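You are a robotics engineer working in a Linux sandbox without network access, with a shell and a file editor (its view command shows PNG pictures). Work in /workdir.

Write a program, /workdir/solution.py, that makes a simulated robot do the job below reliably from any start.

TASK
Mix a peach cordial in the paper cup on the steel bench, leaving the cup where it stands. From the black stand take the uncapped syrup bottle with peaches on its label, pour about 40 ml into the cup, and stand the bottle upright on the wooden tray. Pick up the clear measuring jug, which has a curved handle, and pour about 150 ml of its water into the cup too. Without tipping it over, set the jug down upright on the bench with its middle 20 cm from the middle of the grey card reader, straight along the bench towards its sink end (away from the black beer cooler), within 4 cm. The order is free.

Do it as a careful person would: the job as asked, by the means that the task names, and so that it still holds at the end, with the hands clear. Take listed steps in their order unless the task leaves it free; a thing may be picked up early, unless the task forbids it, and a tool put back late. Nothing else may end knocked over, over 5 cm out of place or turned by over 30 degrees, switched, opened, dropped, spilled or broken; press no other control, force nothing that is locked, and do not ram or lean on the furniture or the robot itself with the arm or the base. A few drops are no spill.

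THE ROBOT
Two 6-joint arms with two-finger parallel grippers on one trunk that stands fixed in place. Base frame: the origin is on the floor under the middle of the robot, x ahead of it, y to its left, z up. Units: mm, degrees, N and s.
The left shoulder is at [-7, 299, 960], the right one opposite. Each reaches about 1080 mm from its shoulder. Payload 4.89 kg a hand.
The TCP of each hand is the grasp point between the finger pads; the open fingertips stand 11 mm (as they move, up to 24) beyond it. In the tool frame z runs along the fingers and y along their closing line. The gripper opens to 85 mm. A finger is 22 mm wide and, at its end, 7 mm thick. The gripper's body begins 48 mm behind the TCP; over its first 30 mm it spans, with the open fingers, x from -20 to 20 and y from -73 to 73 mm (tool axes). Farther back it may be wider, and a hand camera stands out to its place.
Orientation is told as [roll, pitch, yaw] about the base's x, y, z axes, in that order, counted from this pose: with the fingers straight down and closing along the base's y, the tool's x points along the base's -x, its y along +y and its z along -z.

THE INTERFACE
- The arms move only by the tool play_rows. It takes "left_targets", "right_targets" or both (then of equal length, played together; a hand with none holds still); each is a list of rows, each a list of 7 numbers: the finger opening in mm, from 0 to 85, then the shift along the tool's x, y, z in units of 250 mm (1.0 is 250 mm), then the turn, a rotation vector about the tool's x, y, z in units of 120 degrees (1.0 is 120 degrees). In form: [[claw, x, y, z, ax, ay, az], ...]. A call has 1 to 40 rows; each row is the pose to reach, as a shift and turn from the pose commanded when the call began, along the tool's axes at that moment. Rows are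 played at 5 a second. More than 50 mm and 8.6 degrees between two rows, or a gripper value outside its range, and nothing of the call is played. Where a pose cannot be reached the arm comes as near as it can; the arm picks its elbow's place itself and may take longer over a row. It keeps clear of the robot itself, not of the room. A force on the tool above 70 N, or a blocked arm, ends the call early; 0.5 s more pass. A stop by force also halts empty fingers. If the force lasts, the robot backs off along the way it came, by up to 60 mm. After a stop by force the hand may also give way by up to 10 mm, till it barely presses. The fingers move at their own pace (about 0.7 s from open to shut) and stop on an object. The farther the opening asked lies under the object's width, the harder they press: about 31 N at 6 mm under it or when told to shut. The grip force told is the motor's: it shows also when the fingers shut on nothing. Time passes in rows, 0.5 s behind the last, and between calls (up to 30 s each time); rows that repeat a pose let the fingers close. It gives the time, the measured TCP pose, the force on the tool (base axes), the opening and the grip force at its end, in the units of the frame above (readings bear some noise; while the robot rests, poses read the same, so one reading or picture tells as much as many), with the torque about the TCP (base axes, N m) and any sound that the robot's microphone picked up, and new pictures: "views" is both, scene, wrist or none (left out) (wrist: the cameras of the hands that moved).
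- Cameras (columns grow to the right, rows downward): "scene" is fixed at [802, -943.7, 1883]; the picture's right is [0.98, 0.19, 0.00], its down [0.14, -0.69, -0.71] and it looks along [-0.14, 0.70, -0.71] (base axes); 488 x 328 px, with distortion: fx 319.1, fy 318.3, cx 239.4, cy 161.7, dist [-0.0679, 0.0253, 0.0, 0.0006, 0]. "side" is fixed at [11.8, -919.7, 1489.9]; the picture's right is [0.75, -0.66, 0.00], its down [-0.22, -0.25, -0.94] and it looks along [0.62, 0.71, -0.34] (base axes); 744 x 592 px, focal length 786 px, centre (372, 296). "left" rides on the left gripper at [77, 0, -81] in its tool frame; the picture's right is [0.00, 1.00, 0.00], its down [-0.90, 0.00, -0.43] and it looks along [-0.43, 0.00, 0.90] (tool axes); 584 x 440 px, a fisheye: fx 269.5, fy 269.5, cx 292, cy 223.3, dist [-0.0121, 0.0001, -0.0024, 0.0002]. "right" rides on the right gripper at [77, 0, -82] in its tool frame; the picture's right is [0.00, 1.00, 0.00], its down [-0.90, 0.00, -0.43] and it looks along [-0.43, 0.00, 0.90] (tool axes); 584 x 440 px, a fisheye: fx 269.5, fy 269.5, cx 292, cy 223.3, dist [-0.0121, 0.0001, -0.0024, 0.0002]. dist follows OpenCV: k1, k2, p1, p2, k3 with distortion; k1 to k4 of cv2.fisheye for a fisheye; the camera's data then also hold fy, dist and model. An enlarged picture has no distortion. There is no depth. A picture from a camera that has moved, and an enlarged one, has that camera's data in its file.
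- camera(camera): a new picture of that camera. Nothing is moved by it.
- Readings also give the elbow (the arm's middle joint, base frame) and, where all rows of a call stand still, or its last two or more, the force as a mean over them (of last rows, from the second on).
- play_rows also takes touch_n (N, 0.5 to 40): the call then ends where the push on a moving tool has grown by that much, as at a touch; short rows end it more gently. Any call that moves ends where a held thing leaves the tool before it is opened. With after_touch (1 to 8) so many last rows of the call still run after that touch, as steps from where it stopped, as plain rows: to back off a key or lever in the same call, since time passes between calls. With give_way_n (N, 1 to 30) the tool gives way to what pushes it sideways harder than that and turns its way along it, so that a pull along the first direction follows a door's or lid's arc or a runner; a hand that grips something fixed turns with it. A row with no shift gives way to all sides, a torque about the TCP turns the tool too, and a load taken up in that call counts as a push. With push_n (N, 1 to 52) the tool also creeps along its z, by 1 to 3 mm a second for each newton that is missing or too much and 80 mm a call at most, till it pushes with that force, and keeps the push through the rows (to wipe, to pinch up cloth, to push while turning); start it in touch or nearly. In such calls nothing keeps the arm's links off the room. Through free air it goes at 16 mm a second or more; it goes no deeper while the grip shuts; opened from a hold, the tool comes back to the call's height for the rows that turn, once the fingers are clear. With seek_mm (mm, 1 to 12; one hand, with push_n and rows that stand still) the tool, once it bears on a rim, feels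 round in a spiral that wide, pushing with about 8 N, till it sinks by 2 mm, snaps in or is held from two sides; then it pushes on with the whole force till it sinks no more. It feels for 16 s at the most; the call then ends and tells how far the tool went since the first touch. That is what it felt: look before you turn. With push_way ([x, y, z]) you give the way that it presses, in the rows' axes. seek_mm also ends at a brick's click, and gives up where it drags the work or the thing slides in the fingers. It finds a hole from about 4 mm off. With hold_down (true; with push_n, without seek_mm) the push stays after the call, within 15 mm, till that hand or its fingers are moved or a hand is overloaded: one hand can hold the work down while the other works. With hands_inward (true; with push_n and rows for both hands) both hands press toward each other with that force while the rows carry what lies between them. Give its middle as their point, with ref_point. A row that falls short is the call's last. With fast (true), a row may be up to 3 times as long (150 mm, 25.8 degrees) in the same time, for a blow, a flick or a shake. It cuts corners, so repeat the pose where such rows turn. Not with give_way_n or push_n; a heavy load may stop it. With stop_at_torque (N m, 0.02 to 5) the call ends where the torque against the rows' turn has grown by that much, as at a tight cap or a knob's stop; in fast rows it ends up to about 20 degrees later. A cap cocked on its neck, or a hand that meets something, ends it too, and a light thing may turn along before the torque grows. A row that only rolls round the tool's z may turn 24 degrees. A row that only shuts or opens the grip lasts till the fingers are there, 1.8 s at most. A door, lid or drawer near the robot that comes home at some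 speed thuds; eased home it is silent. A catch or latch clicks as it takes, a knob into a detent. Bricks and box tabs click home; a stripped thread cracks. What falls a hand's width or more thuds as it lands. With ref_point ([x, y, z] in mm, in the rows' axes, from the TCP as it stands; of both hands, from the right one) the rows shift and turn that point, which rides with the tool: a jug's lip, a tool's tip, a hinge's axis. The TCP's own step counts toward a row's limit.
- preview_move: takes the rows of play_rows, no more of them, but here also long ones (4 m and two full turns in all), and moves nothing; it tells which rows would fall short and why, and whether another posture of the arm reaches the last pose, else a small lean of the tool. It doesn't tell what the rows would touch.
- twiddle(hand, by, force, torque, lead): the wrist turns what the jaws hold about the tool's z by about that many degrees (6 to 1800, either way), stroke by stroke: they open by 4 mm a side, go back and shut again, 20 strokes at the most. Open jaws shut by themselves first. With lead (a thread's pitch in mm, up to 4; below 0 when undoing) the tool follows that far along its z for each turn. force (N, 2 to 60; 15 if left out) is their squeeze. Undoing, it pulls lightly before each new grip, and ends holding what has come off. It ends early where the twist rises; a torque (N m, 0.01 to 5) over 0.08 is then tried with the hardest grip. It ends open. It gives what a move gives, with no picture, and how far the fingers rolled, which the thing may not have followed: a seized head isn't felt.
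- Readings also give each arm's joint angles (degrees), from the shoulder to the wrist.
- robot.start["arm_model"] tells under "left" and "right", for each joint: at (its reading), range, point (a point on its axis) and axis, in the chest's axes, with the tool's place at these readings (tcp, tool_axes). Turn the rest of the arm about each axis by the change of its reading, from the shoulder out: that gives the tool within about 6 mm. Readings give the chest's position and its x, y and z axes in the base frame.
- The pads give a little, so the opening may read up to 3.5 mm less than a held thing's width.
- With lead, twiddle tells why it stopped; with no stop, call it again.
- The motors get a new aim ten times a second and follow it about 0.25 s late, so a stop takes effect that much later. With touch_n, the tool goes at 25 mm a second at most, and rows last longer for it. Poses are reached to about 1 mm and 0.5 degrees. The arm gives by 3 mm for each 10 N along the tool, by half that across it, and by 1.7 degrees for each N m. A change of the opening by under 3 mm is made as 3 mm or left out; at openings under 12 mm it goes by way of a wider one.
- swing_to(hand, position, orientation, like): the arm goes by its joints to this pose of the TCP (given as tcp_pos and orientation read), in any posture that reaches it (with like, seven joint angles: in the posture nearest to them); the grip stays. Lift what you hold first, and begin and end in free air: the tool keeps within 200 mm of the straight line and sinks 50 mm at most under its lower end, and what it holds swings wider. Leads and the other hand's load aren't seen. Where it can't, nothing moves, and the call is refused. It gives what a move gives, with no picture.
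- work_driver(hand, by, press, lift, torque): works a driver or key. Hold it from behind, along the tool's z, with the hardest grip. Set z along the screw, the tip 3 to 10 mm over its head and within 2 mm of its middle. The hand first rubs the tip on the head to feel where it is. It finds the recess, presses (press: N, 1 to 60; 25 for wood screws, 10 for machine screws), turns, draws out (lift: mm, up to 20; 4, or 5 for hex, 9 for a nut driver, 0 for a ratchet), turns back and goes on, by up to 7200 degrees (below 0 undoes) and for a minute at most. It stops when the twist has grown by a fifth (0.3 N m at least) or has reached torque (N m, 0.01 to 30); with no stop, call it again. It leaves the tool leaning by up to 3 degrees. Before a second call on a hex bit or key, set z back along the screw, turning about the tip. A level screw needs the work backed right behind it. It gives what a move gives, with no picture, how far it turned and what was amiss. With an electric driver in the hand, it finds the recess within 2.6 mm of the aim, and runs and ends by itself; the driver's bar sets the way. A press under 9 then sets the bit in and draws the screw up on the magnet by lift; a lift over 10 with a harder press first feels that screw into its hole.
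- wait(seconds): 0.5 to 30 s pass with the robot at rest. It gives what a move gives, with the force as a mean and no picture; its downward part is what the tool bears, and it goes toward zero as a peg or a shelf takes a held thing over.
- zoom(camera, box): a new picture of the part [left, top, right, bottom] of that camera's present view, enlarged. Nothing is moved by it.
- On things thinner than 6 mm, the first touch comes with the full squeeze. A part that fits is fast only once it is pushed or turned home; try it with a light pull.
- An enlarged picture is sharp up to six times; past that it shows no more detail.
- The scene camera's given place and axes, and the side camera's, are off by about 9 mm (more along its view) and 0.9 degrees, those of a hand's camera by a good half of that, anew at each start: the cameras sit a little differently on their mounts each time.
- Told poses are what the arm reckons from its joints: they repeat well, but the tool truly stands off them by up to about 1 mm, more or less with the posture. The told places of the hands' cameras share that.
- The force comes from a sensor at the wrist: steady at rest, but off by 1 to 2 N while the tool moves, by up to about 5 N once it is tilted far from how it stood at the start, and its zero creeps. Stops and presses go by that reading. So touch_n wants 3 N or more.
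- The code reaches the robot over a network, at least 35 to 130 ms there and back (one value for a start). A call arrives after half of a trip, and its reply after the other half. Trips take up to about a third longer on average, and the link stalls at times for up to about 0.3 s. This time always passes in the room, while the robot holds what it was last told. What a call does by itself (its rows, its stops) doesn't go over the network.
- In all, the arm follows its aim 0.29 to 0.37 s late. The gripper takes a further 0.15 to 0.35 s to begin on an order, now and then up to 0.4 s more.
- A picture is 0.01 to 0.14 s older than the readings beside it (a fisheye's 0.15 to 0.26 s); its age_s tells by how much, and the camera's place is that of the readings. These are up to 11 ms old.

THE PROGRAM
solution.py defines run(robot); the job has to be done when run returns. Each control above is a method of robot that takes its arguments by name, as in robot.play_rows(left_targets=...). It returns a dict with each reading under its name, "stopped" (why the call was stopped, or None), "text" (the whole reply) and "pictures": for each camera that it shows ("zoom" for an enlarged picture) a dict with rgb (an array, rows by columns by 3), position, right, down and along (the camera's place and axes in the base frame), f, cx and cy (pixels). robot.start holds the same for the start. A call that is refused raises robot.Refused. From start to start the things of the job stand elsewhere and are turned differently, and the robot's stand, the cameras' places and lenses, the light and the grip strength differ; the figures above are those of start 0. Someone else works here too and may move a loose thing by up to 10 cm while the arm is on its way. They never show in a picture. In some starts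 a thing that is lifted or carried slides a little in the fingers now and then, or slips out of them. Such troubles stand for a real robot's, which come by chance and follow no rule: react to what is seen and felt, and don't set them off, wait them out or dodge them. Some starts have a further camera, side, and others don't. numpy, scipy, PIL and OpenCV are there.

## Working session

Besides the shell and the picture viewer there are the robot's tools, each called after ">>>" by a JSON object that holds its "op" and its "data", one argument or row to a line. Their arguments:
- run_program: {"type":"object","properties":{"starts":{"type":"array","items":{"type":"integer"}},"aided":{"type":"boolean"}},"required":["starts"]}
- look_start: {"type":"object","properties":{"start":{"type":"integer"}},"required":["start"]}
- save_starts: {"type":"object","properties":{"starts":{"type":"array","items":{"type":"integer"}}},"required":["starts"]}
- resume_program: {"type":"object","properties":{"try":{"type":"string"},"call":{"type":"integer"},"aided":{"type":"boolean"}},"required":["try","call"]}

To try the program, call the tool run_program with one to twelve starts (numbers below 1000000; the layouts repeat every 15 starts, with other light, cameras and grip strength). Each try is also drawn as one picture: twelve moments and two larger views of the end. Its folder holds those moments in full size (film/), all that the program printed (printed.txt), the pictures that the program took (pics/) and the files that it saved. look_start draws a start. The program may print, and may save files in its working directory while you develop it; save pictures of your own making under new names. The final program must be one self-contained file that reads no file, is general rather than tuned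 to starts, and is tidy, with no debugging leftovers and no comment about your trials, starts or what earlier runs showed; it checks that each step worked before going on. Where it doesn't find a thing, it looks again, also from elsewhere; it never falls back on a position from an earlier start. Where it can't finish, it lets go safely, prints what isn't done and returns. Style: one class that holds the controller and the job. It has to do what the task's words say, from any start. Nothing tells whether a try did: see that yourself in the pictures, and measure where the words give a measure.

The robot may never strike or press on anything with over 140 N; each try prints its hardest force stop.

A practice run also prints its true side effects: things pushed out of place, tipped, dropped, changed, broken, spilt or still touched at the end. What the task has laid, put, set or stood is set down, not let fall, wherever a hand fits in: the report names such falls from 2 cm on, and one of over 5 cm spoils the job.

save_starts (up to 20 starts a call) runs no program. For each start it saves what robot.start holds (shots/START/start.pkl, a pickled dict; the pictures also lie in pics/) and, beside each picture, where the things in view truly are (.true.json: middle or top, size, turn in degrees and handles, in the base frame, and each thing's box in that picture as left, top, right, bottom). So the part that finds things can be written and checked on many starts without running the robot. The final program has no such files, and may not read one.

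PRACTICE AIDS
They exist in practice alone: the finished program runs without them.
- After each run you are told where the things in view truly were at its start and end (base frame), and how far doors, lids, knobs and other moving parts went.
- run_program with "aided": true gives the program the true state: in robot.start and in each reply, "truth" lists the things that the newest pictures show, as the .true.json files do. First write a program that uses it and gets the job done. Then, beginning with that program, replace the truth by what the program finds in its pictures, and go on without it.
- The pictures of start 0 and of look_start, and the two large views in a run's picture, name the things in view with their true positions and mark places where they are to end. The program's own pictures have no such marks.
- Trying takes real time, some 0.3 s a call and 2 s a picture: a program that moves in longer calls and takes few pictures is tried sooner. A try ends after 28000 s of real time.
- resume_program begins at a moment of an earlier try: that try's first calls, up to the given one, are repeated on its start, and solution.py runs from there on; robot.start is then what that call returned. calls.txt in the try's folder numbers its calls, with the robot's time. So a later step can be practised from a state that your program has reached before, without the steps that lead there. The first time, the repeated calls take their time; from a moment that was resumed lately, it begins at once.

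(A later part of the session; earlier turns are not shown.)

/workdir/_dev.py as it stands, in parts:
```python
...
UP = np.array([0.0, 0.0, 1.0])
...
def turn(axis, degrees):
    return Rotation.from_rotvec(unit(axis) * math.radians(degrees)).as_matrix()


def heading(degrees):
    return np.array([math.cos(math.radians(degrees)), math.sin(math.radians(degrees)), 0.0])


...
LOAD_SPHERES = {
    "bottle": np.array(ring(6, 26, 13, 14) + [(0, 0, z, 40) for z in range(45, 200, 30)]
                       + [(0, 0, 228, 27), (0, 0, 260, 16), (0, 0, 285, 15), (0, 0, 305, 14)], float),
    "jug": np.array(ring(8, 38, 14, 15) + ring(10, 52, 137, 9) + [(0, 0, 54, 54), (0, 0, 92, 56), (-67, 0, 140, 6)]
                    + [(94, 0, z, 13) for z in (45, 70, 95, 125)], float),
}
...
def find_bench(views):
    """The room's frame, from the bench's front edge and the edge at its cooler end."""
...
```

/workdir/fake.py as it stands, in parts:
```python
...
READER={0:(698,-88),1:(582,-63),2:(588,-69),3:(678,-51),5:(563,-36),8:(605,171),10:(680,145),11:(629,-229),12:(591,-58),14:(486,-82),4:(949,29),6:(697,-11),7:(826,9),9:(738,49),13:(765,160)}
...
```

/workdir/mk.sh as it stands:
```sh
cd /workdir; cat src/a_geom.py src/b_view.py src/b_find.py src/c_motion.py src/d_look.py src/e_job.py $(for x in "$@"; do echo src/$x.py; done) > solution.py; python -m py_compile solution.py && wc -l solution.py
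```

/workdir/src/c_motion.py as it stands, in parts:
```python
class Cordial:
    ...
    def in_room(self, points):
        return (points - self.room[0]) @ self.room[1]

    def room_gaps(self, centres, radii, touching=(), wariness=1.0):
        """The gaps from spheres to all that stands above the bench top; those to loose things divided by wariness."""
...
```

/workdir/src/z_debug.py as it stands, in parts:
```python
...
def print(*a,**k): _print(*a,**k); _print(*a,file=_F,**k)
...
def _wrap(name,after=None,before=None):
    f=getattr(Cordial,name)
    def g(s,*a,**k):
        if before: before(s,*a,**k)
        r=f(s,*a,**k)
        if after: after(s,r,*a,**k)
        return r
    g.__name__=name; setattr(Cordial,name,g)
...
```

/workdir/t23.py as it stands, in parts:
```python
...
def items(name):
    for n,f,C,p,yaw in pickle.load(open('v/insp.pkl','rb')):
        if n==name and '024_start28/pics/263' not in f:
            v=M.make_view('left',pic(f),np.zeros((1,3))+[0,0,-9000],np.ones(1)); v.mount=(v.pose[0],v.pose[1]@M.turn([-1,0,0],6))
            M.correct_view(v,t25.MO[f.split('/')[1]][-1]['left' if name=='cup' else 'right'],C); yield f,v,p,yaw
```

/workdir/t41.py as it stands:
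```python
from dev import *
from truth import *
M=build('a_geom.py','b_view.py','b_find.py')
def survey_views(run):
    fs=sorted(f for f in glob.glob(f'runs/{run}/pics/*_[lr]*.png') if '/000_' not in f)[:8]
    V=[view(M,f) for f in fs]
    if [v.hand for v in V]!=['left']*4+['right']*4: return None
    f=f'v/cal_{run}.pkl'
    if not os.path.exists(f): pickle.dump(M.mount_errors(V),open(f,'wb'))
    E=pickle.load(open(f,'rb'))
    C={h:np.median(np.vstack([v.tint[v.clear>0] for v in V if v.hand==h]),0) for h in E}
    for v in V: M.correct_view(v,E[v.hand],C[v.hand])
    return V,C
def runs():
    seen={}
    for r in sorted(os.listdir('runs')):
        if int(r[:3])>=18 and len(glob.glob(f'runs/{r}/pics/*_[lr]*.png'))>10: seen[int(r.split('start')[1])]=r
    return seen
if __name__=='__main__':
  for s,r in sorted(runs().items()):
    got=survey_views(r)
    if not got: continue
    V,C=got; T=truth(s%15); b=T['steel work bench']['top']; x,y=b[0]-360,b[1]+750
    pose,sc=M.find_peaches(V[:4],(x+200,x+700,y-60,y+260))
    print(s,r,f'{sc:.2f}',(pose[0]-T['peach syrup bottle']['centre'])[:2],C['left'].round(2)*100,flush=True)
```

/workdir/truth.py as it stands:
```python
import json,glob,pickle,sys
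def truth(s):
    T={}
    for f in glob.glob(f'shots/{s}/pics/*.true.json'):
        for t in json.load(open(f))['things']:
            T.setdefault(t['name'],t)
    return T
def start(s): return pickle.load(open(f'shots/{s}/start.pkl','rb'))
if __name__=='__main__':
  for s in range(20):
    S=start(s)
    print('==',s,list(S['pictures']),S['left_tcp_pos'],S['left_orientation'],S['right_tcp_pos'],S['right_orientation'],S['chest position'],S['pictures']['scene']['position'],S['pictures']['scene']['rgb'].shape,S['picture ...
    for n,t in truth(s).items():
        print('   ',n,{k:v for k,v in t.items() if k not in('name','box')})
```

```bash
cd /workdir && cat > t44.py <<'E'
from t41 import *
from fake import READER
for s,r in sorted(runs().items())[int(sys.argv[1])::2]:
    got=survey_views(r)
    if not got: continue
    V,C=got; T=truth(s%15); b=T['steel work bench']['top']; x,y=b[0]-360,b[1]+750
    room,sb=M.find_bench(V); box=(x+30,x+660,y-950,y-30); j=T['measuring jug']
    tp=dict(cup=T['paper cup']['centre'],jug=np.array(j['centre'])-14.7*M.heading(j['yaw']),tray=T['serving tray']['top'],reader=READER[s%15])
    o=f'{s} bench {sb:.2f} {np.linalg.norm(room[0][:2]-[x,y]):.0f}'
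    for n,f in dict(cup=M.find_cup,jug=M.find_jug,reader=M.find_reader,tray=M.find_tray).items():
        p,sc=f(V,box); o+=f' | {n} {sc:.2f} {np.linalg.norm(p[0][:2]-np.array(tp[n][:2])):.0f}'
    print(o,flush=True)
E
(OMP_NUM_THREADS=1 timeout 560 python t44.py 0 > /tmp/a.txt 2>&1 & OMP_NUM_THREADS=1 timeout 560 python t44.py 1 > /tmp/b.txt 2>&1; wait); cat /tmp/a.txt /tmp/b.txt | sort -n
```

```text
2 bench 0.99 4 | cup 0.87 2 | jug 0.55 0 | reader 0.79 2 | tray 0.85 4
4 bench 0.87 4 | cup 0.70 3 | jug 0.33 1 | reader 0.76 1 | tray 0.85 5
6 bench 0.92 1 | cup 0.85 2 | jug 0.71 1 | reader 0.78 1 | tray 0.83 10
7 bench 0.90 1 | cup 0.86 1 | jug 0.23 1 | reader 0.79 1 | tray 0.87 2
8 bench 0.94 3 | cup 0.76 2 | jug 0.18 1 | reader 0.77 3 | tray 0.86 5
9 bench 0.94 4 | cup 0.85 2 | jug 0.45 0 | reader 0.83 3 | tray 0.75 6
10 bench 0.99 2 | cup 0.55 2 | jug 0.40 1 | reader 0.84 1 | tray 0.85 5
13 bench 0.87 2 | cup 0.67 7 | jug 0.48 1 | reader 0.76 1 | tray 0.78 8
15 bench 0.98 3 | cup 0.87 3 | jug 0.55 0 | reader 0.82 2 | tray 0.84 3
16 bench 0.92 3 | cup 0.76 2 | jug 0.45 2 | reader 0.81 2 | tray 0.83 5
17 bench 0.98 1 | cup 0.80 2 | jug 0.44 1 | reader 0.77 1 | tray 0.85 5
18 bench 0.91 2 | cup 0.71 2 | jug 0.42 1 | reader 0.83 2 | tray 0.85 3
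19 bench 0.93 3 | cup 0.78 3 | jug 0.32 1 | reader 0.78 3 | tray 0.81 4
20 bench 0.91 1 | cup 0.70 5 | jug 0.55 1 | reader 0.78 4 | tray 0.86 7
21 bench 0.93 4 | cup 0.81 2 | jug 0.61 0 | reader 0.82 1 | tray 0.80 11
22 bench 0.91 1 | cup 0.82 2 | jug 0.22 1 | reader 0.75 4 | tray 0.87 7
23 bench 0.95 0 | cup 0.82 1 | jug 0.21 1 | reader 0.79 3 | tray 0.87 4
24 bench 0.93 3 | cup 0.80 2 | jug 0.42 0 | reader 0.84 5 | tray 0.75 7
25 bench 0.98 2 | cup 0.55 2 | jug 0.38 2 | reader 0.83 2 | tray 0.82 3
26 bench 0.98 3 | cup 0.86 1 | jug 0.41 2 | reader 0.83 3 | tray 0.80 3
27 bench 0.98 1 | cup 0.78 3 | jug 0.51 1 | reader 0.82 1 | tray 0.84 4
28 bench 0.89 2 | cup 0.71 2 | jug 0.39 1 | reader 0.78 1 | tray 0.78 8
29 bench 0.99 2 | cup 0.65 2 | jug 0.56 1 | reader 0.79 2 | tray 0.88 1
30 bench 0.97 3 | cup 0.81 2 | jug 0.57 0 | reader 0.80 3 | tray 0.79 4
32 bench 0.99 1 | cup 0.81 2 | jug 0.52 1 | reader 0.81 2 | tray 0.87 5
34 bench 0.92 1 | cup 0.77 3 | jug 0.31 1 | reader 0.77 1 | tray 0.84 2
35 bench 0.83 2 | cup 0.66 1 | jug 0.56 2 | reader 0.80 1 | tray 0.81 2
38 bench 0.95 3 | cup 0.67 1 | jug 0.16 1 | reader 0.78 1 | tray 0.84 4
100 bench 0.98 2 | cup 0.51 1 | jug 0.40 1 | reader 0.80 4 | tray 0.82 2
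101 bench 0.96 4 | cup 0.89 1 | jug 0.35 0 | reader 0.77 3 | tray 0.84 3
102 bench 0.95 4 | cup 0.81 1 | jug 0.51 1 | reader 0.79 1 | tray 0.78 3
103 bench 0.88 2 | cup 0.78 1 | jug 0.51 1 | reader 0.78 1 | tray 0.76 9
104 bench 0.99 2 | cup 0.60 1 | jug 0.52 1 | reader 0.77 2 | tray 0.86 3
105 bench 0.96 1 | cup 0.82 2 | jug 0.54 0 | reader 0.81 2 | tray 0.87 4
106 bench 0.98 1 | cup 0.81 1 | jug 0.46 2 | reader 0.84 4 | tray 0.84 6
107 bench 1.00 4 | cup 0.90 0 | jug 0.55 0 | reader 0.83 2 | tray 0.86 5
108 bench 0.91 3 | cup 0.85 2 | jug 0.50 1 | reader 0.84 4 | tray 0.82 4
109 bench 0.95 1 | cup 0.77 1 | jug 0.41 1 | reader 0.79 3 | tray 0.79 2
110 bench 0.91 1 | cup 0.80 1 | jug 0.59 1 | reader 0.80 1 | tray 0.79 5
111 bench 0.92 1 | cup 0.77 2 | jug 0.61 1 | reader 0.83 1 | tray 0.77 10
112 bench 0.90 4 | cup 0.84 3 | jug 0.19 2 | reader 0.77 2 | tray 0.86 5
113 bench 0.99 4 | cup 0.85 2 | jug 0.22 2 | reader 0.83 1 | tray 0.88 5
114 bench 0.93 1 | cup 0.77 2 | jug 0.37 1 | reader 0.81 3 | tray 0.76 8
115 bench 0.98 5 | cup 0.56 2 | jug 0.39 1 | reader 0.82 4 | tray 0.82 5
116 bench 0.96 1 | cup 0.81 2 | jug 0.42 1 | reader 0.79 3 | tray 0.87 4
117 bench 0.94 1 | cup 0.80 4 | jug 0.49 1 | reader 0.74 1 | tray 0.84 7
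118 bench 0.87 5 | cup 0.78 1 | jug 0.48 1 | reader 0.79 2 | tray 0.72 7
119 bench 0.98 2 | cup 0.50 2 | jug 0.51 1 | reader 0.75 2 | tray 0.87 3
120 bench 0.96 4 | cup 0.80 0 | jug 0.56 1 | reader 0.80 4 | tray 0.85 3
121 bench 0.98 1 | cup 0.76 3 | jug 0.44 1 | reader 0.79 2 | tray 0.81 6
122 bench 0.99 3 | cup 0.73 2 | jug 0.46 1 | reader 0.78 2 | tray 0.85 5
123 bench 0.89 2 | cup 0.81 1 | jug 0.48 0 | reader 0.82 2 | tray 0.82 4
124 bench 0.90 3 | cup 0.75 1 | jug 0.41 0 | reader 0.76 1 | tray 0.88 4
125 bench 0.92 3 | cup 0.81 1 | jug 0.56 2 | reader 0.83 1 | tray 0.85 6
126 bench 0.94 1 | cup 0.77 4 | jug 0.62 1 | reader 0.84 1 | tray 0.83 12
127 bench 0.95 1 | cup 0.83 1 | jug 0.27 1 | reader 0.84 2 | tray 0.86 4
128 bench 0.98 3 | cup 0.76 1 | jug 0.18 1 | reader 0.79 3 | tray 0.85 3
129 bench 0.89 2 | cup 0.90 4 | jug 0.44 1 | reader 0.80 3 | tray 0.77 8
130 bench 0.97 2 | cup 0.53 1 | jug 0.42 1 | reader 0.86 4 | tray 0.85 4
131 bench 0.97 3 | cup 0.73 4 | jug 0.35 2 | reader 0.79 1 | tray 0.85 6
132 bench 0.95 4 | cup 0.85 1 | jug 0.53 0 | reader 0.76 2 | tray 0.70 3
133 bench 0.84 3 | cup 0.71 4 | jug 0.47 1 | reader 0.72 2 | tray 0.66 7
134 bench 0.97 2 | cup 0.54 3 | jug 0.50 1 | reader 0.77 2 | tray 0.84 3
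135 bench 0.93 4 | cup 0.80 0 | jug 0.59 1 | reader 0.80 4 | tray 0.83 2
136 bench 0.98 1 | cup 0.80 2 | jug 0.38 1 | reader 0.82 2 | tray 0.85 4
137 bench 0.99 1 | cup 0.89 1 | jug 0.43 1 | reader 0.80 2 | tray 0.87 5
```

```bash
cd /workdir && cat > src/x_move.py <<'E'


_R={}
def _shift(s,name,when):
    rng=_R.setdefault('r',np.random.default_rng(int(abs(s.robot.start['left_tcp_pos'][1])*10+s.robot.start['pictures']['left']['f']*100)))
    place,axes=s.things[name]
    for _ in range(300):
        by=heading(rng.uniform(0,360))*rng.uniform(60,100); P=(place+by,turn(UP,rng.uniform(-20,20))@axes if name!='bottle' else axes)
        r=s.in_room(P[0]); sp=LOAD_SPHERES.get(name,np.array([[0,0,40,60.]]))
        if 70<r[0]<620 and r[1]<-60 and s.room_gaps(P[0]+sp[:,:3]@P[1].T,sp[:,3],touching=(name,)).min()>15:
            s.things[name]=P; print(f"[{s.state['clock']:.0f}] FAKE",when,name,by[:2]); return
def _after_survey(s,r):
    for n in ('cup','jug','reader','tray'):
        if np.random.default_rng(int(s.state['clock']*1000)+len(n)).uniform()<0.5: _shift(s,n,'survey')
_wrap('survey',_after_survey)
_DONE=set()
def _after_inspect(s,r,hand,name,wrist=None,near=None):
    if wrist is not None and hand=='right' and name not in _DONE:
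        _DONE.add(name); _shift(s,name,'pick')
_wrap('inspect',_after_inspect)
E
sh mk.sh z_debug x_move
```

```text
1937 solution.py
```

>>> {"op": "run_program", "data": {
  "starts": [30,31,32,33,34,35,21,22],
  "aided": true
}}

```text
start 30: the program ran to its end; ended at 675 s after 421 calls; force stops 0; side effects: none; picture: runs/033_start30/film.png
truly, at the start (base frame, mm): peach syrup bottle middle [766.0, 381.0, 1058.0], turned -48.0 degrees; paper cup middle [699.0, 121.0, 956.0], turned 103.0 degrees; serving tray top [960.0, -475.0, 909.0], turned -90.0 degrees; measuring jug middle [590.0, -212.0, 972.0], turned 4.0 degrees; steel work bench top [770.0, -510.0, 900.0], turned -90.0 degrees
truly, at the end (base frame, mm): peach syrup bottle middle [960.0, -476.0, 1067.0], turned -159.0 degrees; paper cup middle [699.0, 121.0, 956.0], turned 103.0 degrees; serving tray top [961.0, -475.0, 909.0], turned -90.0 degrees; measuring jug middle [713.0, -290.0, 972.0], turned -36.0 degrees; steel work bench top [770.0, -510.0, 900.0], turned -90.0 degrees; chilled water tap handle middle [553.0, 548.0, 1339.0], turned to 0.0 degrees (shut 0.0, open 48.0); water flow lever middle [585.0, 513.0, 1274.0], turned to 80.0 degrees (shut 0.0, open 90.0)
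truly, parts that move: chilled water tap handle turns from 0 (shut) to 48 (open) degrees: 0 at the start, 0 to 0 on the way, 0 at the end; water flow lever turns from 0 (shut) to 90 (open) degrees: 80 at the start, 80 to 80 on the way, 80 at the end; card reader cancel key slides from 0 (shut) to 2 (open) mm: -0 at the start, -0 to -0 on the way, -0 at the end; card reader enter key slides from 0 (shut) to 2 (open) mm: -0 at the start, -0 to -0 on the way, -0 at the end; card reader zero key slides from 0 (shut) to 2 (open) mm: -0 at the start, -0 to -0 on the way, -0 at the end; card reader nine key slides from 0 (shut) to 2 (open) mm: -0 at the start, -0 to -0 on the way, -0 at the end; card reader eight key slides from 0 (shut) to 2 (open) mm: -0 at the start, -0 to -0 on the way, -0 at the end; card reader six key slides from 0 (shut) to 2 (open) mm: -0 at the start, -0 to -0 on the way, -0 at the end
[59] FAKE survey reader [98.6 11.9]
[147] FAKE pick bottle [ 66.9 -61.5]
[150] see bottle 0.11 [565.7  93.6] 0 err [ 67.7 -63.4] REJECTED
add syrup: the bottle isn't where it was
[153] see bottle 0.11 [559.5 105.8] 0 err [ 61.5 -51.2] REJECTED
[352] FAKE pick jug [-84.4 -24.3]
[356] see jug 0.00 [ 492.1 -235.5] 6 err [-83.3 -22.5] 2 REJECTED
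add water: the jug isn't where it was
[361] see jug 0.08 [ 492.7 -241.3] -145 err [-82.6 -28.3] -149 REJECTED
[598] see reader 0.00  REJECTED
stand jug by reader: the jug stands off its place
Done: 41 ml of syrup and 149 ml of water.

start 31: the program ran to its end; ended at 562 s after 349 calls; force stops 0; side effects: none; picture: runs/033_start31/film.png
truly, at the start (base frame, mm): peach syrup bottle middle [766.0, 381.0, 1058.0], turned -48.0 degrees; paper cup middle [690.0, 108.0, 956.0], turned 79.0 degrees; serving tray top [926.0, -500.0, 909.0], turned 0.0 degrees; measuring jug middle [516.0, -424.0, 972.0], turned 18.0 degrees; steel work bench top [770.0, -510.0, 900.0], turned -90.0 degrees; card reader cancel key middle [508.0, -46.0, 925.0], slid to -0.0 (shut 0.0, open 2.0); card reader seven key middle [525.0, -46.0, 928.0], slid to -0.0 (shut 0.0, open 2.0); card reader nine key middle [525.0, -79.0, 928.0], slid to -0.0 (shut 0.0, open 2.0); card reader enter key middle [508.0, -79.0, 925.0], slid to -0.0 (shut 0.0, open 2.0); card reader six key middle [541.0, -79.0, 931.0], slid to -0.0 (shut 0.0, open 2.0); card reader zero key middle [508.0, -63.0, 925.0], slid to -0.0 (shut 0.0, open 2.0); card reader four key middle [541.0, -46.0, 931.0], slid to -0.0 (shut 0.0, open 2.0); card reader three key middle [557.0, -79.0, 934.0], slid to -0.0 (shut 0.0, open 2.0); card reader eight key middle [525.0, -63.0, 928.0], slid to -0.0 (shut 0.0, open 2.0); card reader one key middle [557.0, -46.0, 934.0], slid to -0.0 (shut 0.0, open 2.0); card reader five key middle [541.0, -63.0, 931.0], slid to -0.0 (shut 0.0, open 2.0)
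truly, at the end (base frame, mm): peach syrup bottle middle [932.0, -506.0, 1067.0], turned -129.0 degrees; paper cup middle [690.0, 108.0, 956.0], turned 79.0 degrees; serving tray top [926.0, -500.0, 909.0], turned 0.0 degrees; measuring jug middle [587.0, -269.0, 972.0], turned -40.0 degrees; steel work bench top [770.0, -510.0, 900.0], turned -90.0 degrees; chilled water tap handle middle [553.0, 548.0, 1339.0], turned to 0.0 degrees (shut 0.0, open 48.0); water flow lever middle [585.0, 513.0, 1274.0], turned to 80.0 degrees (shut 0.0, open 90.0)
truly, parts that move: card reader cancel key slides from 0 (shut) to 2 (open) mm: -0 at the start, -0 to -0 on the way, -0 at the end; card reader seven key slides from 0 (shut) to 2 (open) mm: -0 at the start, -0 to -0 on the way, -0 at the end; card reader nine key slides from 0 (shut) to 2 (open) mm: -0 at the start, -0 to -0 on the way, -0 at the end; card reader enter key slides from 0 (shut) to 2 (open) mm: -0 at the start, -0 to -0 on the way, -0 at the end; card reader six key slides from 0 (shut) to 2 (open) mm: -0 at the start, -0 to -0 on the way, -0 at the end; card reader zero key slides from 0 (shut) to 2 (open) mm: -0 at the start, -0 to -0 on the way, -0 at the end; card reader four key slides from 0 (shut) to 2 (open) mm: -0 at the start, -0 to -0 on the way, -0 at the end; card reader three key slides from 0 (shut) to 2 (open) mm: -0 at the start, -0 to -0 on the way, -0 at the end
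[60] FAKE survey cup [31.3 59.9]
[60] FAKE survey jug [92.5 12.5]
[146] FAKE pick bottle [ 56.9 -30.5]
[150] see bottle 0.14 [606.5 117.9] 0 err [ 64.5 -35.1] REJECTED
add syrup: the bottle isn't where it was
[184] see cup 0.00  REJECTED
[184] see cup 0.00  REJECTED
[359] see jug 0.09 [ 548.8 -438.8] 44 err [ 46.8 -10.3] 26 REJECTED
[362] FAKE pick jug [22.4 69.9]
[372] see jug 0.12 [ 525.1 -359.7] 13 err [23.  68.8] -5 REJECTED
add water: the jug isn't where it was
[377] see jug 0.00 [ 524.1 -372.7] -124 err [22.  55.8] -142 REJECTED
[377] see jug 0.04 [ 498.1 -406.4] -151 err [-3.9 22.1] -169 REJECTED
Done: 39 ml of syrup and 150 ml of water.

start 32: the program ran to its end; ended at 541 s after 335 calls; force stops 0; side effects: none; picture: runs/033_start32/film.png
truly, at the start (base frame, mm): peach syrup bottle middle [766.0, 481.0, 1058.0], turned -48.0 degrees; paper cup middle [573.0, 78.0, 956.0], turned 1.0 degrees; serving tray top [998.0, -336.0, 909.0], turned 91.0 degrees; measuring jug middle [578.0, -349.0, 972.0], turned 5.0 degrees; steel work bench top [770.0, -410.0, 900.0], turned -90.0 degrees; card reader cancel key middle [514.0, -53.0, 925.0], slid to -0.0 (shut 0.0, open 2.0); card reader seven key middle [531.0, -53.0, 928.0], slid to -0.0 (shut 0.0, open 2.0); card reader four key middle [547.0, -53.0, 931.0], slid to -0.0 (shut 0.0, open 2.0); card reader one key middle [563.0, -53.0, 934.0], slid to -0.0 (shut 0.0, open 2.0); card reader enter key middle [514.0, -86.0, 925.0], slid to -0.0 (shut 0.0, open 2.0); card reader nine key middle [531.0, -86.0, 928.0], slid to -0.0 (shut 0.0, open 2.0); card reader zero key middle [514.0, -69.0, 925.0], slid to -0.0 (shut 0.0, open 2.0); card reader eight key middle [531.0, -69.0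, 928.0], slid to -0.0 (shut 0.0, open 2.0); card reader six key middle [547.0, -86.0, 931.0], slid to -0.0 (shut 0.0, open 2.0); card reader five key middle [547.0, -69.0, 931.0], slid to -0.0 (shut 0.0, open 2.0); card reader two key middle [563.0, -69.0, 934.0], slid to -0.0 (shut 0.0, open 2.0)
truly, at the end (base frame, mm): peach syrup bottle middle [1000.0, -339.0, 1067.0], turned -129.0 degrees; paper cup middle [573.0, 78.0, 956.0], turned 1.0 degrees; serving tray top [998.0, -336.0, 909.0], turned 91.0 degrees; measuring jug middle [590.0, -273.0, 972.0], turned -32.0 degrees; steel work bench top [770.0, -410.0, 900.0], turned -90.0 degrees
truly, parts that move: card reader cancel key slides from 0 (shut) to 2 (open) mm: -0 at the start, -0 to -0 on the way, -0 at the end; card reader seven key slides from 0 (shut) to 2 (open) mm: -0 at the start, -0 to -0 on the way, -0 at the end; card reader four key slides from 0 (shut) to 2 (open) mm: -0 at the start, -0 to -0 on the way, -0 at the end; card reader one key slides from 0 (shut) to 2 (open) mm: -0 at the start, -0 to -0 on the way, -0 at the end; card reader enter key slides from 0 (shut) to 2 (open) mm: -0 at the start, -0 to -0 on the way, -0 at the end; card reader nine key slides from 0 (shut) to 2 (open) mm: -0 at the start, -0 to -0 on the way, -0 at the end; card reader zero key slides from 0 (shut) to 2 (open) mm: -0 at the start, -0 to -0 on the way, -0 at the end; card reader eight key slides from 0 (shut) to 2 (open) mm: -0 at the start, -0 to -0 on the way, -0 at the end
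[145] FAKE pick bottle [ 77.9 -34.5]
[152] see bottle 0.07 [715.  221.3] 0 err [ 79.  -33.7] REJECTED
add syrup: the bottle isn't where it was
[351] FAKE pick jug [ 9.2 88.4]
[355] see jug 0.14 [ 574.3 -259.8] 22 err [11.  90.4] 17 REJECTED
add water: the jug isn't where it was
[360] see jug 0.06 [ 570.4 -232.3] 53 err [  7. 118.] 48 REJECTED
Done: 39 ml of syrup and 147 ml of water.

start 33: the program ran to its end; ended at 666 s after 401 calls; force stops 0; side effects: none; picture: runs/033_start33/film.png
truly, at the start (base frame, mm): peach syrup bottle middle [766.0, 431.0, 1058.0], turned -48.0 degrees; paper cup middle [552.0, 240.0, 956.0], turned -124.0 degrees; serving tray top [987.0, -404.0, 909.0], turned 94.0 degrees; measuring jug middle [568.0, -338.0, 972.0], turned 87.0 degrees; steel work bench top [770.0, -460.0, 900.0], turned -90.0 degrees; card reader enter key middle [604.0, -67.0, 925.0], slid to -0.0 (shut 0.0, open 2.0); card reader cancel key middle [604.0, -34.0, 925.0], slid to -0.0 (shut 0.0, open 2.0); card reader nine key middle [621.0, -67.0, 928.0], slid to -0.0 (shut 0.0, open 2.0); card reader zero key middle [604.0, -51.0, 925.0], slid to -0.0 (shut 0.0, open 2.0); card reader seven key middle [621.0, -34.0, 928.0], slid to -0.0 (shut 0.0, open 2.0); card reader six key middle [637.0, -67.0, 931.0], slid to -0.0 (shut 0.0, open 2.0); card reader eight key middle [621.0, -51.0, 928.0], slid to -0.0 (shut 0.0, open 2.0); card reader four key middle [637.0, -34.0, 931.0], slid to -0.0 (shut 0.0, open 2.0); card reader five key middle [637.0, -51.0, 931.0], slid to -0.0 (shut 0.0, open 2.0); card reader three key middle [653.0, -67.0, 934.0], slid to -0.0 (shut 0.0, open 2.0); card reader one key middle [653.0, -34.0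, 934.0], slid to -0.0 (shut 0.0, open 2.0)
truly, at the end (base frame, mm): peach syrup bottle middle [926.0, -428.0, 1067.0], turned -124.0 degrees; paper cup middle [552.0, 240.0, 956.0], turned -124.0 degrees; serving tray top [987.0, -404.0, 909.0], turned 94.0 degrees; measuring jug middle [679.0, -246.0, 972.0], turned 111.0 degrees; steel work bench top [770.0, -460.0, 900.0], turned -90.0 degrees; water flow lever middle [585.0, 563.0, 1274.0], turned to 80.0 degrees (shut 0.0, open 90.0); chilled water tap handle middle [553.0, 598.0, 1339.0], turned to 0.0 degrees (shut 0.0, open 48.0)
truly, parts that move: card reader enter key slides from 0 (shut) to 2 (open) mm: -0 at the start, -0 to -0 on the way, -0 at the end; card reader cancel key slides from 0 (shut) to 2 (open) mm: -0 at the start, -0 to -0 on the way, -0 at the end; card reader nine key slides from 0 (shut) to 2 (open) mm: -0 at the start, -0 to -0 on the way, -0 at the end; card reader zero key slides from 0 (shut) to 2 (open) mm: -0 at the start, -0 to -0 on the way, -0 at the end; card reader seven key slides from 0 (shut) to 2 (open) mm: -0 at the start, -0 to -0 on the way, -0 at the end; card reader six key slides from 0 (shut) to 2 (open) mm: -0 at the start, -0 to -0 on the way, -0 at the end; card reader eight key slides from 0 (shut) to 2 (open) mm: -0 at the start, -0 to -0 on the way, -0 at the end; card reader four key slides from 0 (shut) to 2 (open) mm: -0 at the start, -0 to -0 on the way, -0 at the end
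[60] FAKE survey cup [-67.3 -53.7]
[60] FAKE survey jug [14.9 58.6]
[60] FAKE survey reader [-16.3  76.2]
[60] FAKE survey tray [-68.  -23.7]
[139] FAKE pick bottle [ 19.4 -58.3]
[145] see bottle -0.00 [742.3 151.1] 0 err [ 20.3 -59.9] REJECTED
add syrup: the bottle isn't where it was
[178] see cup 0.00  REJECTED
[178] see cup 0.00  REJECTED
[328] MOVED bottle [ 918. -431. 1069.] -> [ 926. -429. 1067.] yaw -123.0 -124.0 tilt 0 tcp dist [956, 11]
[357] see jug 0.07 [ 567.9 -287.9] -120 err [ 0.7 64.8] 153 REJECTED
[357] see jug 0.06 [ 619.8 -268.6] 36 err [52.6 84.1] -51 REJECTED
[361] FAKE pick jug [52.1 53.9]
[373] see jug 0.09 [ 617.8 -298.6] 106 err [50.6 54. ] 19 REJECTED
add water: the jug isn't where it was
[378] see jug 0.07 [ 613.4 -288.6] -87 err [46.2 64.1] -174 REJECTED
[378] see jug 0.07 [ 614.1 -288.4] -86 err [46.8 64.2] -173 REJECTED
stand jug by reader: the jug stands off its place
Done: 41 ml of syrup and 149 ml of water.

start 34: the program ran to its end; ended at 704 s after 412 calls; force stops 0; side effects: none; picture: runs/033_start34/film.png
truly, at the start (base frame, mm): peach syrup bottle middle [766.0, 381.0, 1058.0], turned -48.0 degrees; paper cup middle [701.0, 148.0, 956.0], turned -7.0 degrees; serving tray top [960.0, -475.0, 909.0], turned -90.0 degrees; measuring jug middle [617.0, -321.0, 972.0], turned 94.0 degrees; steel work bench top [770.0, -510.0, 900.0], turned -90.0 degrees
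truly, at the end (base frame, mm): peach syrup bottle middle [1001.0, -546.0, 1067.0], turned -98.0 degrees; paper cup middle [701.0, 148.0, 956.0], turned -7.0 degrees; serving tray top [960.0, -475.0, 909.0], turned -90.0 degrees; measuring jug middle [949.0, -165.0, 972.0], turned 71.0 degrees; steel work bench top [770.0, -510.0, 900.0], turned -90.0 degrees; chilled water tap handle middle [553.0, 548.0, 1339.0], turned to 0.0 degrees (shut 0.0, open 48.0); water flow lever middle [586.0, 513.0, 1274.0], turned to 80.0 degrees (shut 0.0, open 90.0)
truly, parts that move: chilled water tap handle turns from 0 (shut) to 48 (open) degrees: 0 at the start, 0 to 0 on the way, 0 at the end; water flow lever turns from 0 (shut) to 90 (open) degrees: 80 at the start, 80 to 80 on the way, 80 at the end; card reader cancel key slides from 0 (shut) to 2 (open) mm: -0 at the start, -0 to -0 on the way, -0 at the end; card reader zero key slides from 0 (shut) to 2 (open) mm: -0 at the start, -0 to -0 on the way, -0 at the end; card reader enter key slides from 0 (shut) to 2 (open) mm: -0 at the start, -0 to -0 on the way, -0 at the end; card reader seven key slides from 0 (shut) to 2 (open) mm: -0 at the start, -0 to -0 on the way, -0 at the end; card reader eight key slides from 0 (shut) to 2 (open) mm: -0 at the start, -0 to -0 on the way, -0 at the end; card reader nine key slides from 0 (shut) to 2 (open) mm: -0 at the start, -0 to -0 on the way, -0 at the end
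[63] FAKE survey cup [79.4 21.1]
[63] FAKE survey jug [-97.4  22. ]
[63] FAKE survey tray [ 33.4 -70.2]
[150] FAKE pick bottle [72.9 15.1]
[153] see bottle 0.03 [661.1 176.2] 0 err [69.1 14.2] REJECTED
add syrup: the bottle isn't where it was
[190] see cup 0.00  REJECTED
[190] see cup 0.00  REJECTED
[374] see jug 0.03 [ 505.7 -298.9] -46 err [-112.3   36.8] -140 REJECTED
[374] see jug 0.07 [ 513.9 -279.3] 119 err [-104.2   56.4] 25 REJECTED
[378] FAKE pick jug [-43.4 -48. ]
[382] see jug 0.08 [ 573.  -385.2] 74 err [-45.  -49.6] -20 REJECTED
add water: the jug isn't where it was
[398] see jug 0.04 [ 582.2 -384.4] -76 err [-35.8 -48.8] -170 REJECTED
add water: there is no room to take the jug
Done: 40 ml of syrup and 148 ml of water.

start 35: the program ran to its end; ended at 687 s after 429 calls; force stops 0; side effects: none; picture: runs/033_start35/film.png
truly, at the start (base frame, mm): peach syrup bottle middle [766.0, 381.0, 1058.0], turned -48.0 degrees; paper cup middle [586.0, 190.0, 956.0], turned -82.0 degrees; serving tray top [966.0, -410.0, 909.0], turned -90.0 degrees; measuring jug middle [499.0, -366.0, 972.0], turned -84.0 degrees; steel work bench top [770.0, -510.0, 900.0], turned -90.0 degrees; card reader seven key middle [506.0, -19.0, 928.0], slid to -0.0 (shut 0.0, open 2.0); card reader four key middle [522.0, -19.0, 931.0], slid to -0.0 (shut 0.0, open 2.0); card reader cancel key middle [489.0, -19.0, 925.0], slid to -0.0 (shut 0.0, open 2.0); card reader one key middle [538.0, -19.0, 934.0], slid to -0.0 (shut 0.0, open 2.0); card reader eight key middle [506.0, -36.0, 928.0], slid to -0.0 (shut 0.0, open 2.0); card reader five key middle [522.0, -36.0, 931.0], slid to -0.0 (shut 0.0, open 2.0); card reader zero key middle [489.0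, -36.0, 925.0], slid to -0.0 (shut 0.0, open 2.0); card reader two key middle [538.0, -36.0, 934.0], slid to -0.0 (shut 0.0, open 2.0); card reader nine key middle [506.0, -52.0, 928.0], slid to -0.0 (shut 0.0, open 2.0); card reader six key middle [522.0, -52.0, 931.0], slid to -0.0 (shut 0.0, open 2.0); card reader enter key middle [489.0, -52.0, 925.0], slid to -0.0 (shut 0.0, open 2.0)
truly, at the end (base frame, mm): peach syrup bottle middle [1006.0, -457.0, 1067.0], turned -67.0 degrees; paper cup middle [586.0, 190.0, 956.0], turned -82.0 degrees; serving tray top [966.0, -410.0, 909.0], turned -90.0 degrees; measuring jug middle [558.0, -234.0, 972.0], turned 179.0 degrees; steel work bench top [770.0, -510.0, 900.0], turned -90.0 degrees; chilled water tap handle middle [553.0, 548.0, 1339.0], turned to 0.0 degrees (shut 0.0, open 48.0); water flow lever middle [585.0, 513.0, 1274.0], turned to 80.0 degrees (shut 0.0, open 90.0)
truly, parts that move: card reader seven key slides from 0 (shut) to 2 (open) mm: -0 at the start, -0 to -0 on the way, -0 at the end; card reader four key slides from 0 (shut) to 2 (open) mm: -0 at the start, -0 to -0 on the way, -0 at the end; card reader cancel key slides from 0 (shut) to 2 (open) mm: -0 at the start, -0 to -0 on the way, -0 at the end; card reader one key slides from 0 (shut) to 2 (open) mm: -0 at the start, -0 to -0 on the way, -0 at the end; card reader eight key slides from 0 (shut) to 2 (open) mm: -0 at the start, -0 to -0 on the way, -0 at the end; card reader five key slides from 0 (shut) to 2 (open) mm: -0 at the start, -0 to -0 on the way, -0 at the end; card reader zero key slides from 0 (shut) to 2 (open) mm: -0 at the start, -0 to -0 on the way, -0 at the end; card reader two key slides from 0 (shut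) to 2 (open) mm: -0 at the start, -0 to -0 on the way, -0 at the end
[59] FAKE survey reader [-68.2   7.8]
[59] FAKE survey tray [-45.5  50.5]
[135] FAKE pick bottle [ 41.5 -50. ]
[138] see bottle 0.12 [805.9 109.3] 0 err [ 39.9 -52.7] REJECTED
add syrup: the bottle isn't where it was
[141] see bottle 0.11 [802.1 112.3] 0 err [ 36.1 -49.7] REJECTED
[162] IN HAND bottle [ -5.6   0.2 -32.6] tilt 0 told 0 z 33 w 74.4
add syrup: the bottle has slipped in the right hand
[328] MOVED bottle [ 917. -362. 1070.] -> [ 929. -353. 1067.] yaw -78.0 -78.0 tilt 0 tcp dist [907, 7]
stand bottle on tray: the bottle stands off its place
[418] FAKE pick jug [26.7 84.5]
[421] see jug 0.00 [ 523. -266.] -81 err [25.6 85.4] 3 REJECTED
add water: the jug isn't where it was
[427] see jug 0.00 [ 524. -261.] -138 err [26.6 90.4] -54 REJECTED
stand jug by reader: the jug stands off its place
Done: 41 ml of syrup and 147 ml of water.

start 21: the program ran to its end; ended at 542 s after 351 calls; force stops 0; side effects: none; picture: runs/033_start21/film.png
truly, at the start (base frame, mm): peach syrup bottle middle [766.0, 331.0, 1058.0], turned -48.0 degrees; paper cup middle [538.0, 152.0, 956.0], turned 81.0 degrees; serving tray top [917.0, -541.0, 909.0], turned -170.0 degrees; measuring jug middle [554.0, -199.0, 972.0], turned -120.0 degrees; steel work bench top [770.0, -560.0, 900.0], turned -90.0 degrees; beer tap handle middle [553.0, 583.0, 1345.0], turned to 0.0 degrees (shut 0.0, open 48.0); chilled water tap handle middle [553.0, 498.0, 1339.0], turned to 0.0 degrees (shut 0.0, open 48.0); beer flow lever middle [586.0, 548.0, 1274.0], turned to 80.0 degrees (shut 0.0, open 90.0); water flow lever middle [586.0, 463.0, 1274.0], turned to 80.0 degrees (shut 0.0, open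 90.0); wooden sign holder middle [304.0, 832.0, 1228.0], turned -30.0 degrees; ham sandwich sign middle [306.0, 838.0, 1289.0], turned -30.0 degrees; faceted tumbler middle [546.0, 501.0, 1021.0], turned -80.0 degrees; paper towel middle [569.0, 538.0, 971.0], its own corners [[496.0, 675.0, 973.0], [496.0, 419.0, 947.0], [642.0, 412.0, 950.0], [642.0, 675.0, 974.0]], 96% lying open; pan bagna sign middle [159.0, 847.0, 1271.0], turned -20.0 degrees; wooden sign holder middle [158.0, 843.0, 1228.0], turned -20.0 degrees; shallow steel pan middle [385.0, 985.0, 1233.0], turned -92.0 degrees
truly, at the end (base frame, mm): peach syrup bottle middle [925.0, -548.0, 1067.0], turned -100.0 degrees; paper cup middle [538.0, 152.0, 956.0], turned 81.0 degrees; serving tray top [917.0, -541.0, 909.0], turned -170.0 degrees; measuring jug middle [689.0, -210.0, 972.0], turned 179.0 degrees; steel work bench top [770.0, -560.0, 900.0], turned -90.0 degrees; chilled water tap handle middle [553.0, 498.0, 1339.0], turned to 0.0 degrees (shut 0.0, open 48.0); water flow lever middle [586.0, 463.0, 1274.0], turned to 80.0 degrees (shut 0.0, open 90.0); beer flow lever middle [586.0, 548.0, 1274.0], turned to 80.0 degrees (shut 0.0, open 90.0); beer tap handle middle [553.0, 583.0, 1345.0], turned to 0.0 degrees (shut 0.0, open 48.0)
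truly, parts that move: beer tap handle turns from 0 (shut) to 48 (open) degrees: 0 at the start, 0 to 0 on the way, 0 at the end; chilled water tap handle turns from 0 (shut) to 48 (open) degrees: 0 at the start, 0 to 0 on the way, 0 at the end; beer flow lever turns from 0 (shut) to 90 (open) degrees: 80 at the start, 80 to 80 on the way, 80 at the end; water flow lever turns from 0 (shut) to 90 (open) degrees: 80 at the start, 80 to 80 on the way, 80 at the end; card reader enter key slides from 0 (shut) to 2 (open) mm: -0 at the start, -0 to -0 on the way, -0 at the end; card reader nine key slides from 0 (shut) to 2 (open) mm: -0 at the start, -0 to -0 on the way, -0 at the end; card reader zero key slides from 0 (shut) to 2 (open) mm: -0 at the start, -0 to -0 on the way, -0 at the end; card reader six key slides from 0 (shut) to 2 (open) mm: -0 at the start, -0 to -0 on the way, -0 at the end
[60] FAKE survey cup [-53.3 -60.3]
[60] FAKE survey jug [ 28.1 -91.9]
[143] FAKE pick bottle [ 60.5 -53.1]
[146] see bottle 0.01 [921.5  48.5] 0 err [ 60.5 -55.5] REJECTED
add syrup: the bottle isn't where it was
[178] see cup 0.00  REJECTED
[178] see cup 0.00  REJECTED
[353] see jug 0.04 [ 602.  -264.9] -6 err [ 40.7 -78.6] 114 REJECTED
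[353] see jug 0.03 [ 574.  -303.4] 164 err [  12.6 -117.1] -76 REJECTED
[357] FAKE pick jug [-73.6 -61.6]
[372] see jug 0.10 [ 488.1 -248.8] -122 err [-73.2 -62.6] -2 REJECTED
add water: the jug isn't where it was
[378] see jug 0.04 [ 476.7 -243.1] 34 err [-84.7 -56.9] 154 REJECTED
[378] see jug 0.12 [ 521.9 -214.4] 169 err [-39.5 -28.1] -71 REJECTED
Done: 38 ml of syrup and 148 ml of water.

start 22: the program ran to its end; ended at 1186 s after 844 calls; force stops 0; side effects: paper cup was pushed out of place; picture: runs/033_start22/film.png
truly, at the start (base frame, mm): peach syrup bottle middle [766.0, 331.0, 1058.0], turned -48.0 degrees; paper cup middle [531.0, 121.0, 956.0], turned -44.0 degrees; serving tray top [960.0, -525.0, 909.0], turned -90.0 degrees; measuring jug middle [590.0, -496.0, 972.0], turned -174.0 degrees; steel work bench top [770.0, -560.0, 900.0], turned -90.0 degrees; water flow lever middle [586.0, 463.0, 1274.0], turned to 80.0 degrees (shut 0.0, open 90.0); chilled water tap handle middle [553.0, 498.0, 1339.0], turned to 0.0 degrees (shut 0.0, open 48.0)
truly, at the end (base frame, mm): peach syrup bottle middle [965.0, -524.0, 1067.0], turned -149.0 degrees; paper cup middle [572.0, -213.0, 956.0], turned 9.0 degrees; serving tray top [960.0, -525.0, 909.0], turned -90.0 degrees; measuring jug middle [830.0, -198.0, 972.0], turned -103.0 degrees; steel work bench top [770.0, -560.0, 900.0], turned -90.0 degrees; chilled water tap handle middle [553.0, 498.0, 1339.0], turned to 0.0 degrees (shut 0.0, open 48.0); water flow lever middle [586.0, 463.0, 1274.0], turned to 80.0 degrees (shut 0.0, open 90.0); beer tap handle middle [553.0, 583.0, 1345.0], turned to 0.0 degrees (shut 0.0, open 48.0)
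truly, parts that move: water flow lever turns from 0 (shut) to 90 (open) degrees: 80 at the start, 80 to 80 on the way, 80 at the end; chilled water tap handle turns from 0 (shut) to 48 (open) degrees: 0 at the start, 0 to 0 on the way, 0 at the end; beer tap handle turns from 0 (shut) to 48 (open) degrees: 0 at the start, 0 to 0 on the way, 0 at the end; beer flow lever turns from 0 (shut) to 90 (open) degrees: 80 at the start, 80 to 80 on the way, 80 at the end; card reader cancel key slides from 0 (shut) to 2 (open) mm: -0 at the start, -0 to -0 on the way, -0 at the end; card reader zero key slides from 0 (shut) to 2 (open) mm: -0 at the start, -0 to -0 on the way, -0 at the end; card reader enter key slides from 0 (shut) to 2 (open) mm: -0 at the start, -0 to -0 on the way, -0 at the end; card reader seven key slides from 0 (shut) to 2 (open) mm: -0 at the start, -0 to -0 on the way, -0 at the end
: the cup isn't found
[902] see cup 0.00  REJECTED
[902] see cup 0.00  REJECTED
[902] see cup 0.00  REJECTED
[905] see cup 0.00  REJECTED
[905] see cup 0.00  REJECTED
[905] see cup 0.00  REJECTED
[909] see cup 0.00  REJECTED
[909] see cup 0.00  REJECTED
[909] see cup 0.00  REJECTED
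[912] see cup 0.00  REJECTED
[912] see cup 0.00  REJECTED
[912] see cup 0.00  REJECTED
[918] see cup 0.00  REJECTED
[918] see cup 0.00  REJECTED
[918] see cup 0.00  REJECTED
add water: the cup isn't found
[924] see cup 0.00  REJECTED
[924] see cup 0.00  REJECTED
[924] see cup 0.00  REJECTED
[928] see cup 0.00  REJECTED
[928] see cup 0.00  REJECTED
[928] see cup 0.00  REJECTED
[932] see cup 0.00  REJECTED
[932] see cup 0.00  REJECTED
[932] see cup 0.00  REJECTED
[937] see cup 0.00  REJECTED
[937] see cup 0.00  REJECTED
[937] see cup 0.00  REJECTED
[941] see cup 0.00  REJECTED
[941] see cup 0.00  REJECTED
[941] see cup 0.00  REJECTED
add water: the cup isn't found
[947] see cup 0.00  REJECTED
[947] see cup 0.00  REJECTED
[947] see cup 0.00  REJECTED
[952] see cup 0.00  REJECTED
[952] see cup 0.00  REJECTED
[952] see cup 0.00  REJECTED
[956] see cup 0.00  REJECTED
[956] see cup 0.00  REJECTED
[956] see cup 0.00  REJECTED
[960] see cup 0.00  REJECTED
[960] see cup 0.00  REJECTED
[960] see cup 0.00  REJECTED
[964] see cup 0.00  REJECTED
[964] see cup 0.00  REJECTED
[964] see cup 0.14 [709.4  60.1] 0 err [123.4 306.1] REJECTED
add water: the cup isn't found
[970] see cup 0.00  REJECTED
[970] see cup 0.00  REJECTED
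[970] see cup 0.00  REJECTED
[973] see cup 0.00  REJECTED
[973] see cup 0.00  REJECTED
[977] see cup 0.00  REJECTED
[977] see cup 0.00  REJECTED
[977] see cup 0.00  REJECTED
[979] see cup 0.00  REJECTED
[979] see cup 0.00  REJECTED
[979] see cup 0.00  REJECTED
[983] see cup 0.00  REJECTED
[983] see cup 0.00  REJECTED
[983] see cup 0.00  REJECTED
add water: the cup isn't found
[998] MOVED cup [ 583. -239.  956.] -> [ 573. -215.  956.] yaw 6.0 9.0 tilt 0 tcp dist [677, 149]
[1042] see cup 0.00  REJECTED
[1042] see cup 0.00  REJECTED
[1042] see cup 0.00  REJECTED
[1045] see cup 0.00  REJECTED
[1045] see cup 0.00  REJECTED
[1045] see cup 0.00  REJECTED
[1048] see cup 0.00  REJECTED
[1048] see cup 0.00  REJECTED
[1048] see cup 0.00  REJECTED
[1051] see cup 0.00  REJECTED
[1051] see cup 0.00  REJECTED
[1051] see cup 0.00  REJECTED
[1056] see cup 0.00  REJECTED
[1056] see cup 0.00  REJECTED
[1056] see cup 0.00  REJECTED
add water: the cup isn't found
Not done: add syrup, add water
```

```bash
cd /workdir && grep -v "see cup 0.00" runs/033_start22/log.txt | cut -c1-220 | head -50; grep -c "" runs/033_start22/log.txt; ls -la solution.py
```

```text
[38] see jug 0.19 [ 605.1 -495.4] -171 err [ 0.4 -0.9] 3 
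[38] see bottle 0.59 [773.5 323.9] 0 err [ 7.5 -7.1] 
[60] room [408. 189.   0.] 0.0 cpu 14
[60] FAKE survey cup [ 37.1 -75.9]
[60] FAKE survey jug [28.  63.3]
[60] FAKE survey tray [-10.2 -89. ]
[78] see bottle 0.77 [769.1 333.9] 0 err [3.1 2.9] 
[86] IN HAND bottle [-4.5 -0.2  0.3] tilt 0 told 0 z 0 w 30.8
[89] picked bottle left w 30.8 N 6.3
[113] MOVED cup [531. 121. 956.] -> [473.  76. 956.] yaw -44.0 -21.0 tilt 0 tcp dist [261, 575]
[120] MOVED cup [473.  76. 956.] -> [433.  34. 956.] yaw -21.0 23.0 tilt 0 tcp dist [270, 526]
[128] MOVED cup [433.  34. 956.] -> [504. -69. 956.] yaw 23.0 32.0 tilt 0 tcp dist [263, 488]
[136] MOVED cup [504. -69. 956.] -> [ 579. -167.  956.] yaw 32.0 31.0 tilt 0 tcp dist [262, 463]
[142] MOVED cup [ 579. -167.  956.] -> [ 606. -192.  957.] yaw 31.0 -10.0 tilt 2 tcp dist [270, 475]
[144] carried 5.4/-0 5.4/-0 4.5/-0 4.5/-0 4.7/-0 4.5/-0 4.8/-0
[152] touch [-1.0, -0.4, -1.7] z 0
[154] release left [ 633.3 -116.5  899.6] 30.8
[180] see bottle 0.81 [ 632.5 -117.7] 0 err [ 4.5 -2.7] 
[180] FAKE pick bottle [-69.1  25.7]
[187] see bottle 0.04 [561.6 -90.6] 0 err [-66.4  24.4] REJECTED
add syrup: the bottle isn't where it was
[191] see bottle 0.16 [554.2 -92.8] 0 err [-73.8  22.2] REJECTED
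[191] see bottle 0.23 [585.8 -98.8] 0 err [-42.2  16.2] REJECTED
[191] see bottle 0.53 [ 631.2 -116.6] 0 err [ 3.2 -1.6] 
[220] picked bottle right w 73.2 N 6.1
add syrup: the cup isn't found
[257] see cup 0.23 [709.   84.2] 0 err [104.  281.2] REJECTED
add syrup: the cup isn't found
add syrup: the cup isn't found
[298] MOVED cup [ 605. -197.  956.] -> [ 581. -236.  956.] yaw -12.0 21.0 tilt 0 tcp dist [658, 136]
[299] carried 8.2/-0
[307] MOVED cup [ 581. -236.  956.] -> [ 576. -238.  959.] yaw 21.0 16.0 tilt 2 tcp dist [674, 123]
[309] MOVED cup [ 576. -238.  959.] -> [ 572. -237.  957.] yaw 16.0 17.0 tilt 2 tcp dist [672, 120]
[310] touch [-2.8, -1.1, -6.5] z 0
[313] touch [-2.4, -1.0, -6.1] z 1
[314] release right [ 543.2 -161.4  900.6] 73.2
[327] see bottle 0.73 [ 549.2 -161.8] 0 err [5.2 0.2] 
[350] picked bottle right w 73.6 N 6.9
add syrup: the cup isn't found
add syrup: the cup isn't found
add syrup: the cup isn't found
add syrup: the cup isn't found
[450] MOVED cup [ 574. -242.  956.] -> [ 586. -246.  956.] yaw 18.0 6.0 tilt 0 tcp dist [676, 160]
[464] carried 8.2/-0 8.3/-0 8.4/-0
[472] touch [-2.1, -1.1, -5.2] z 1
[474] release right [ 811.3 -161.2  901.5] 73.2
[505] picked bottle right w 76.4 N 6.4
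add syrup: the cup isn't found
[536] carried 9.2/-0
[544] touch [-2.1, -2.0, -6.2] z 0
361
-rw-r--r-- 1 agent agent 99123 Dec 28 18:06 solution.py
```

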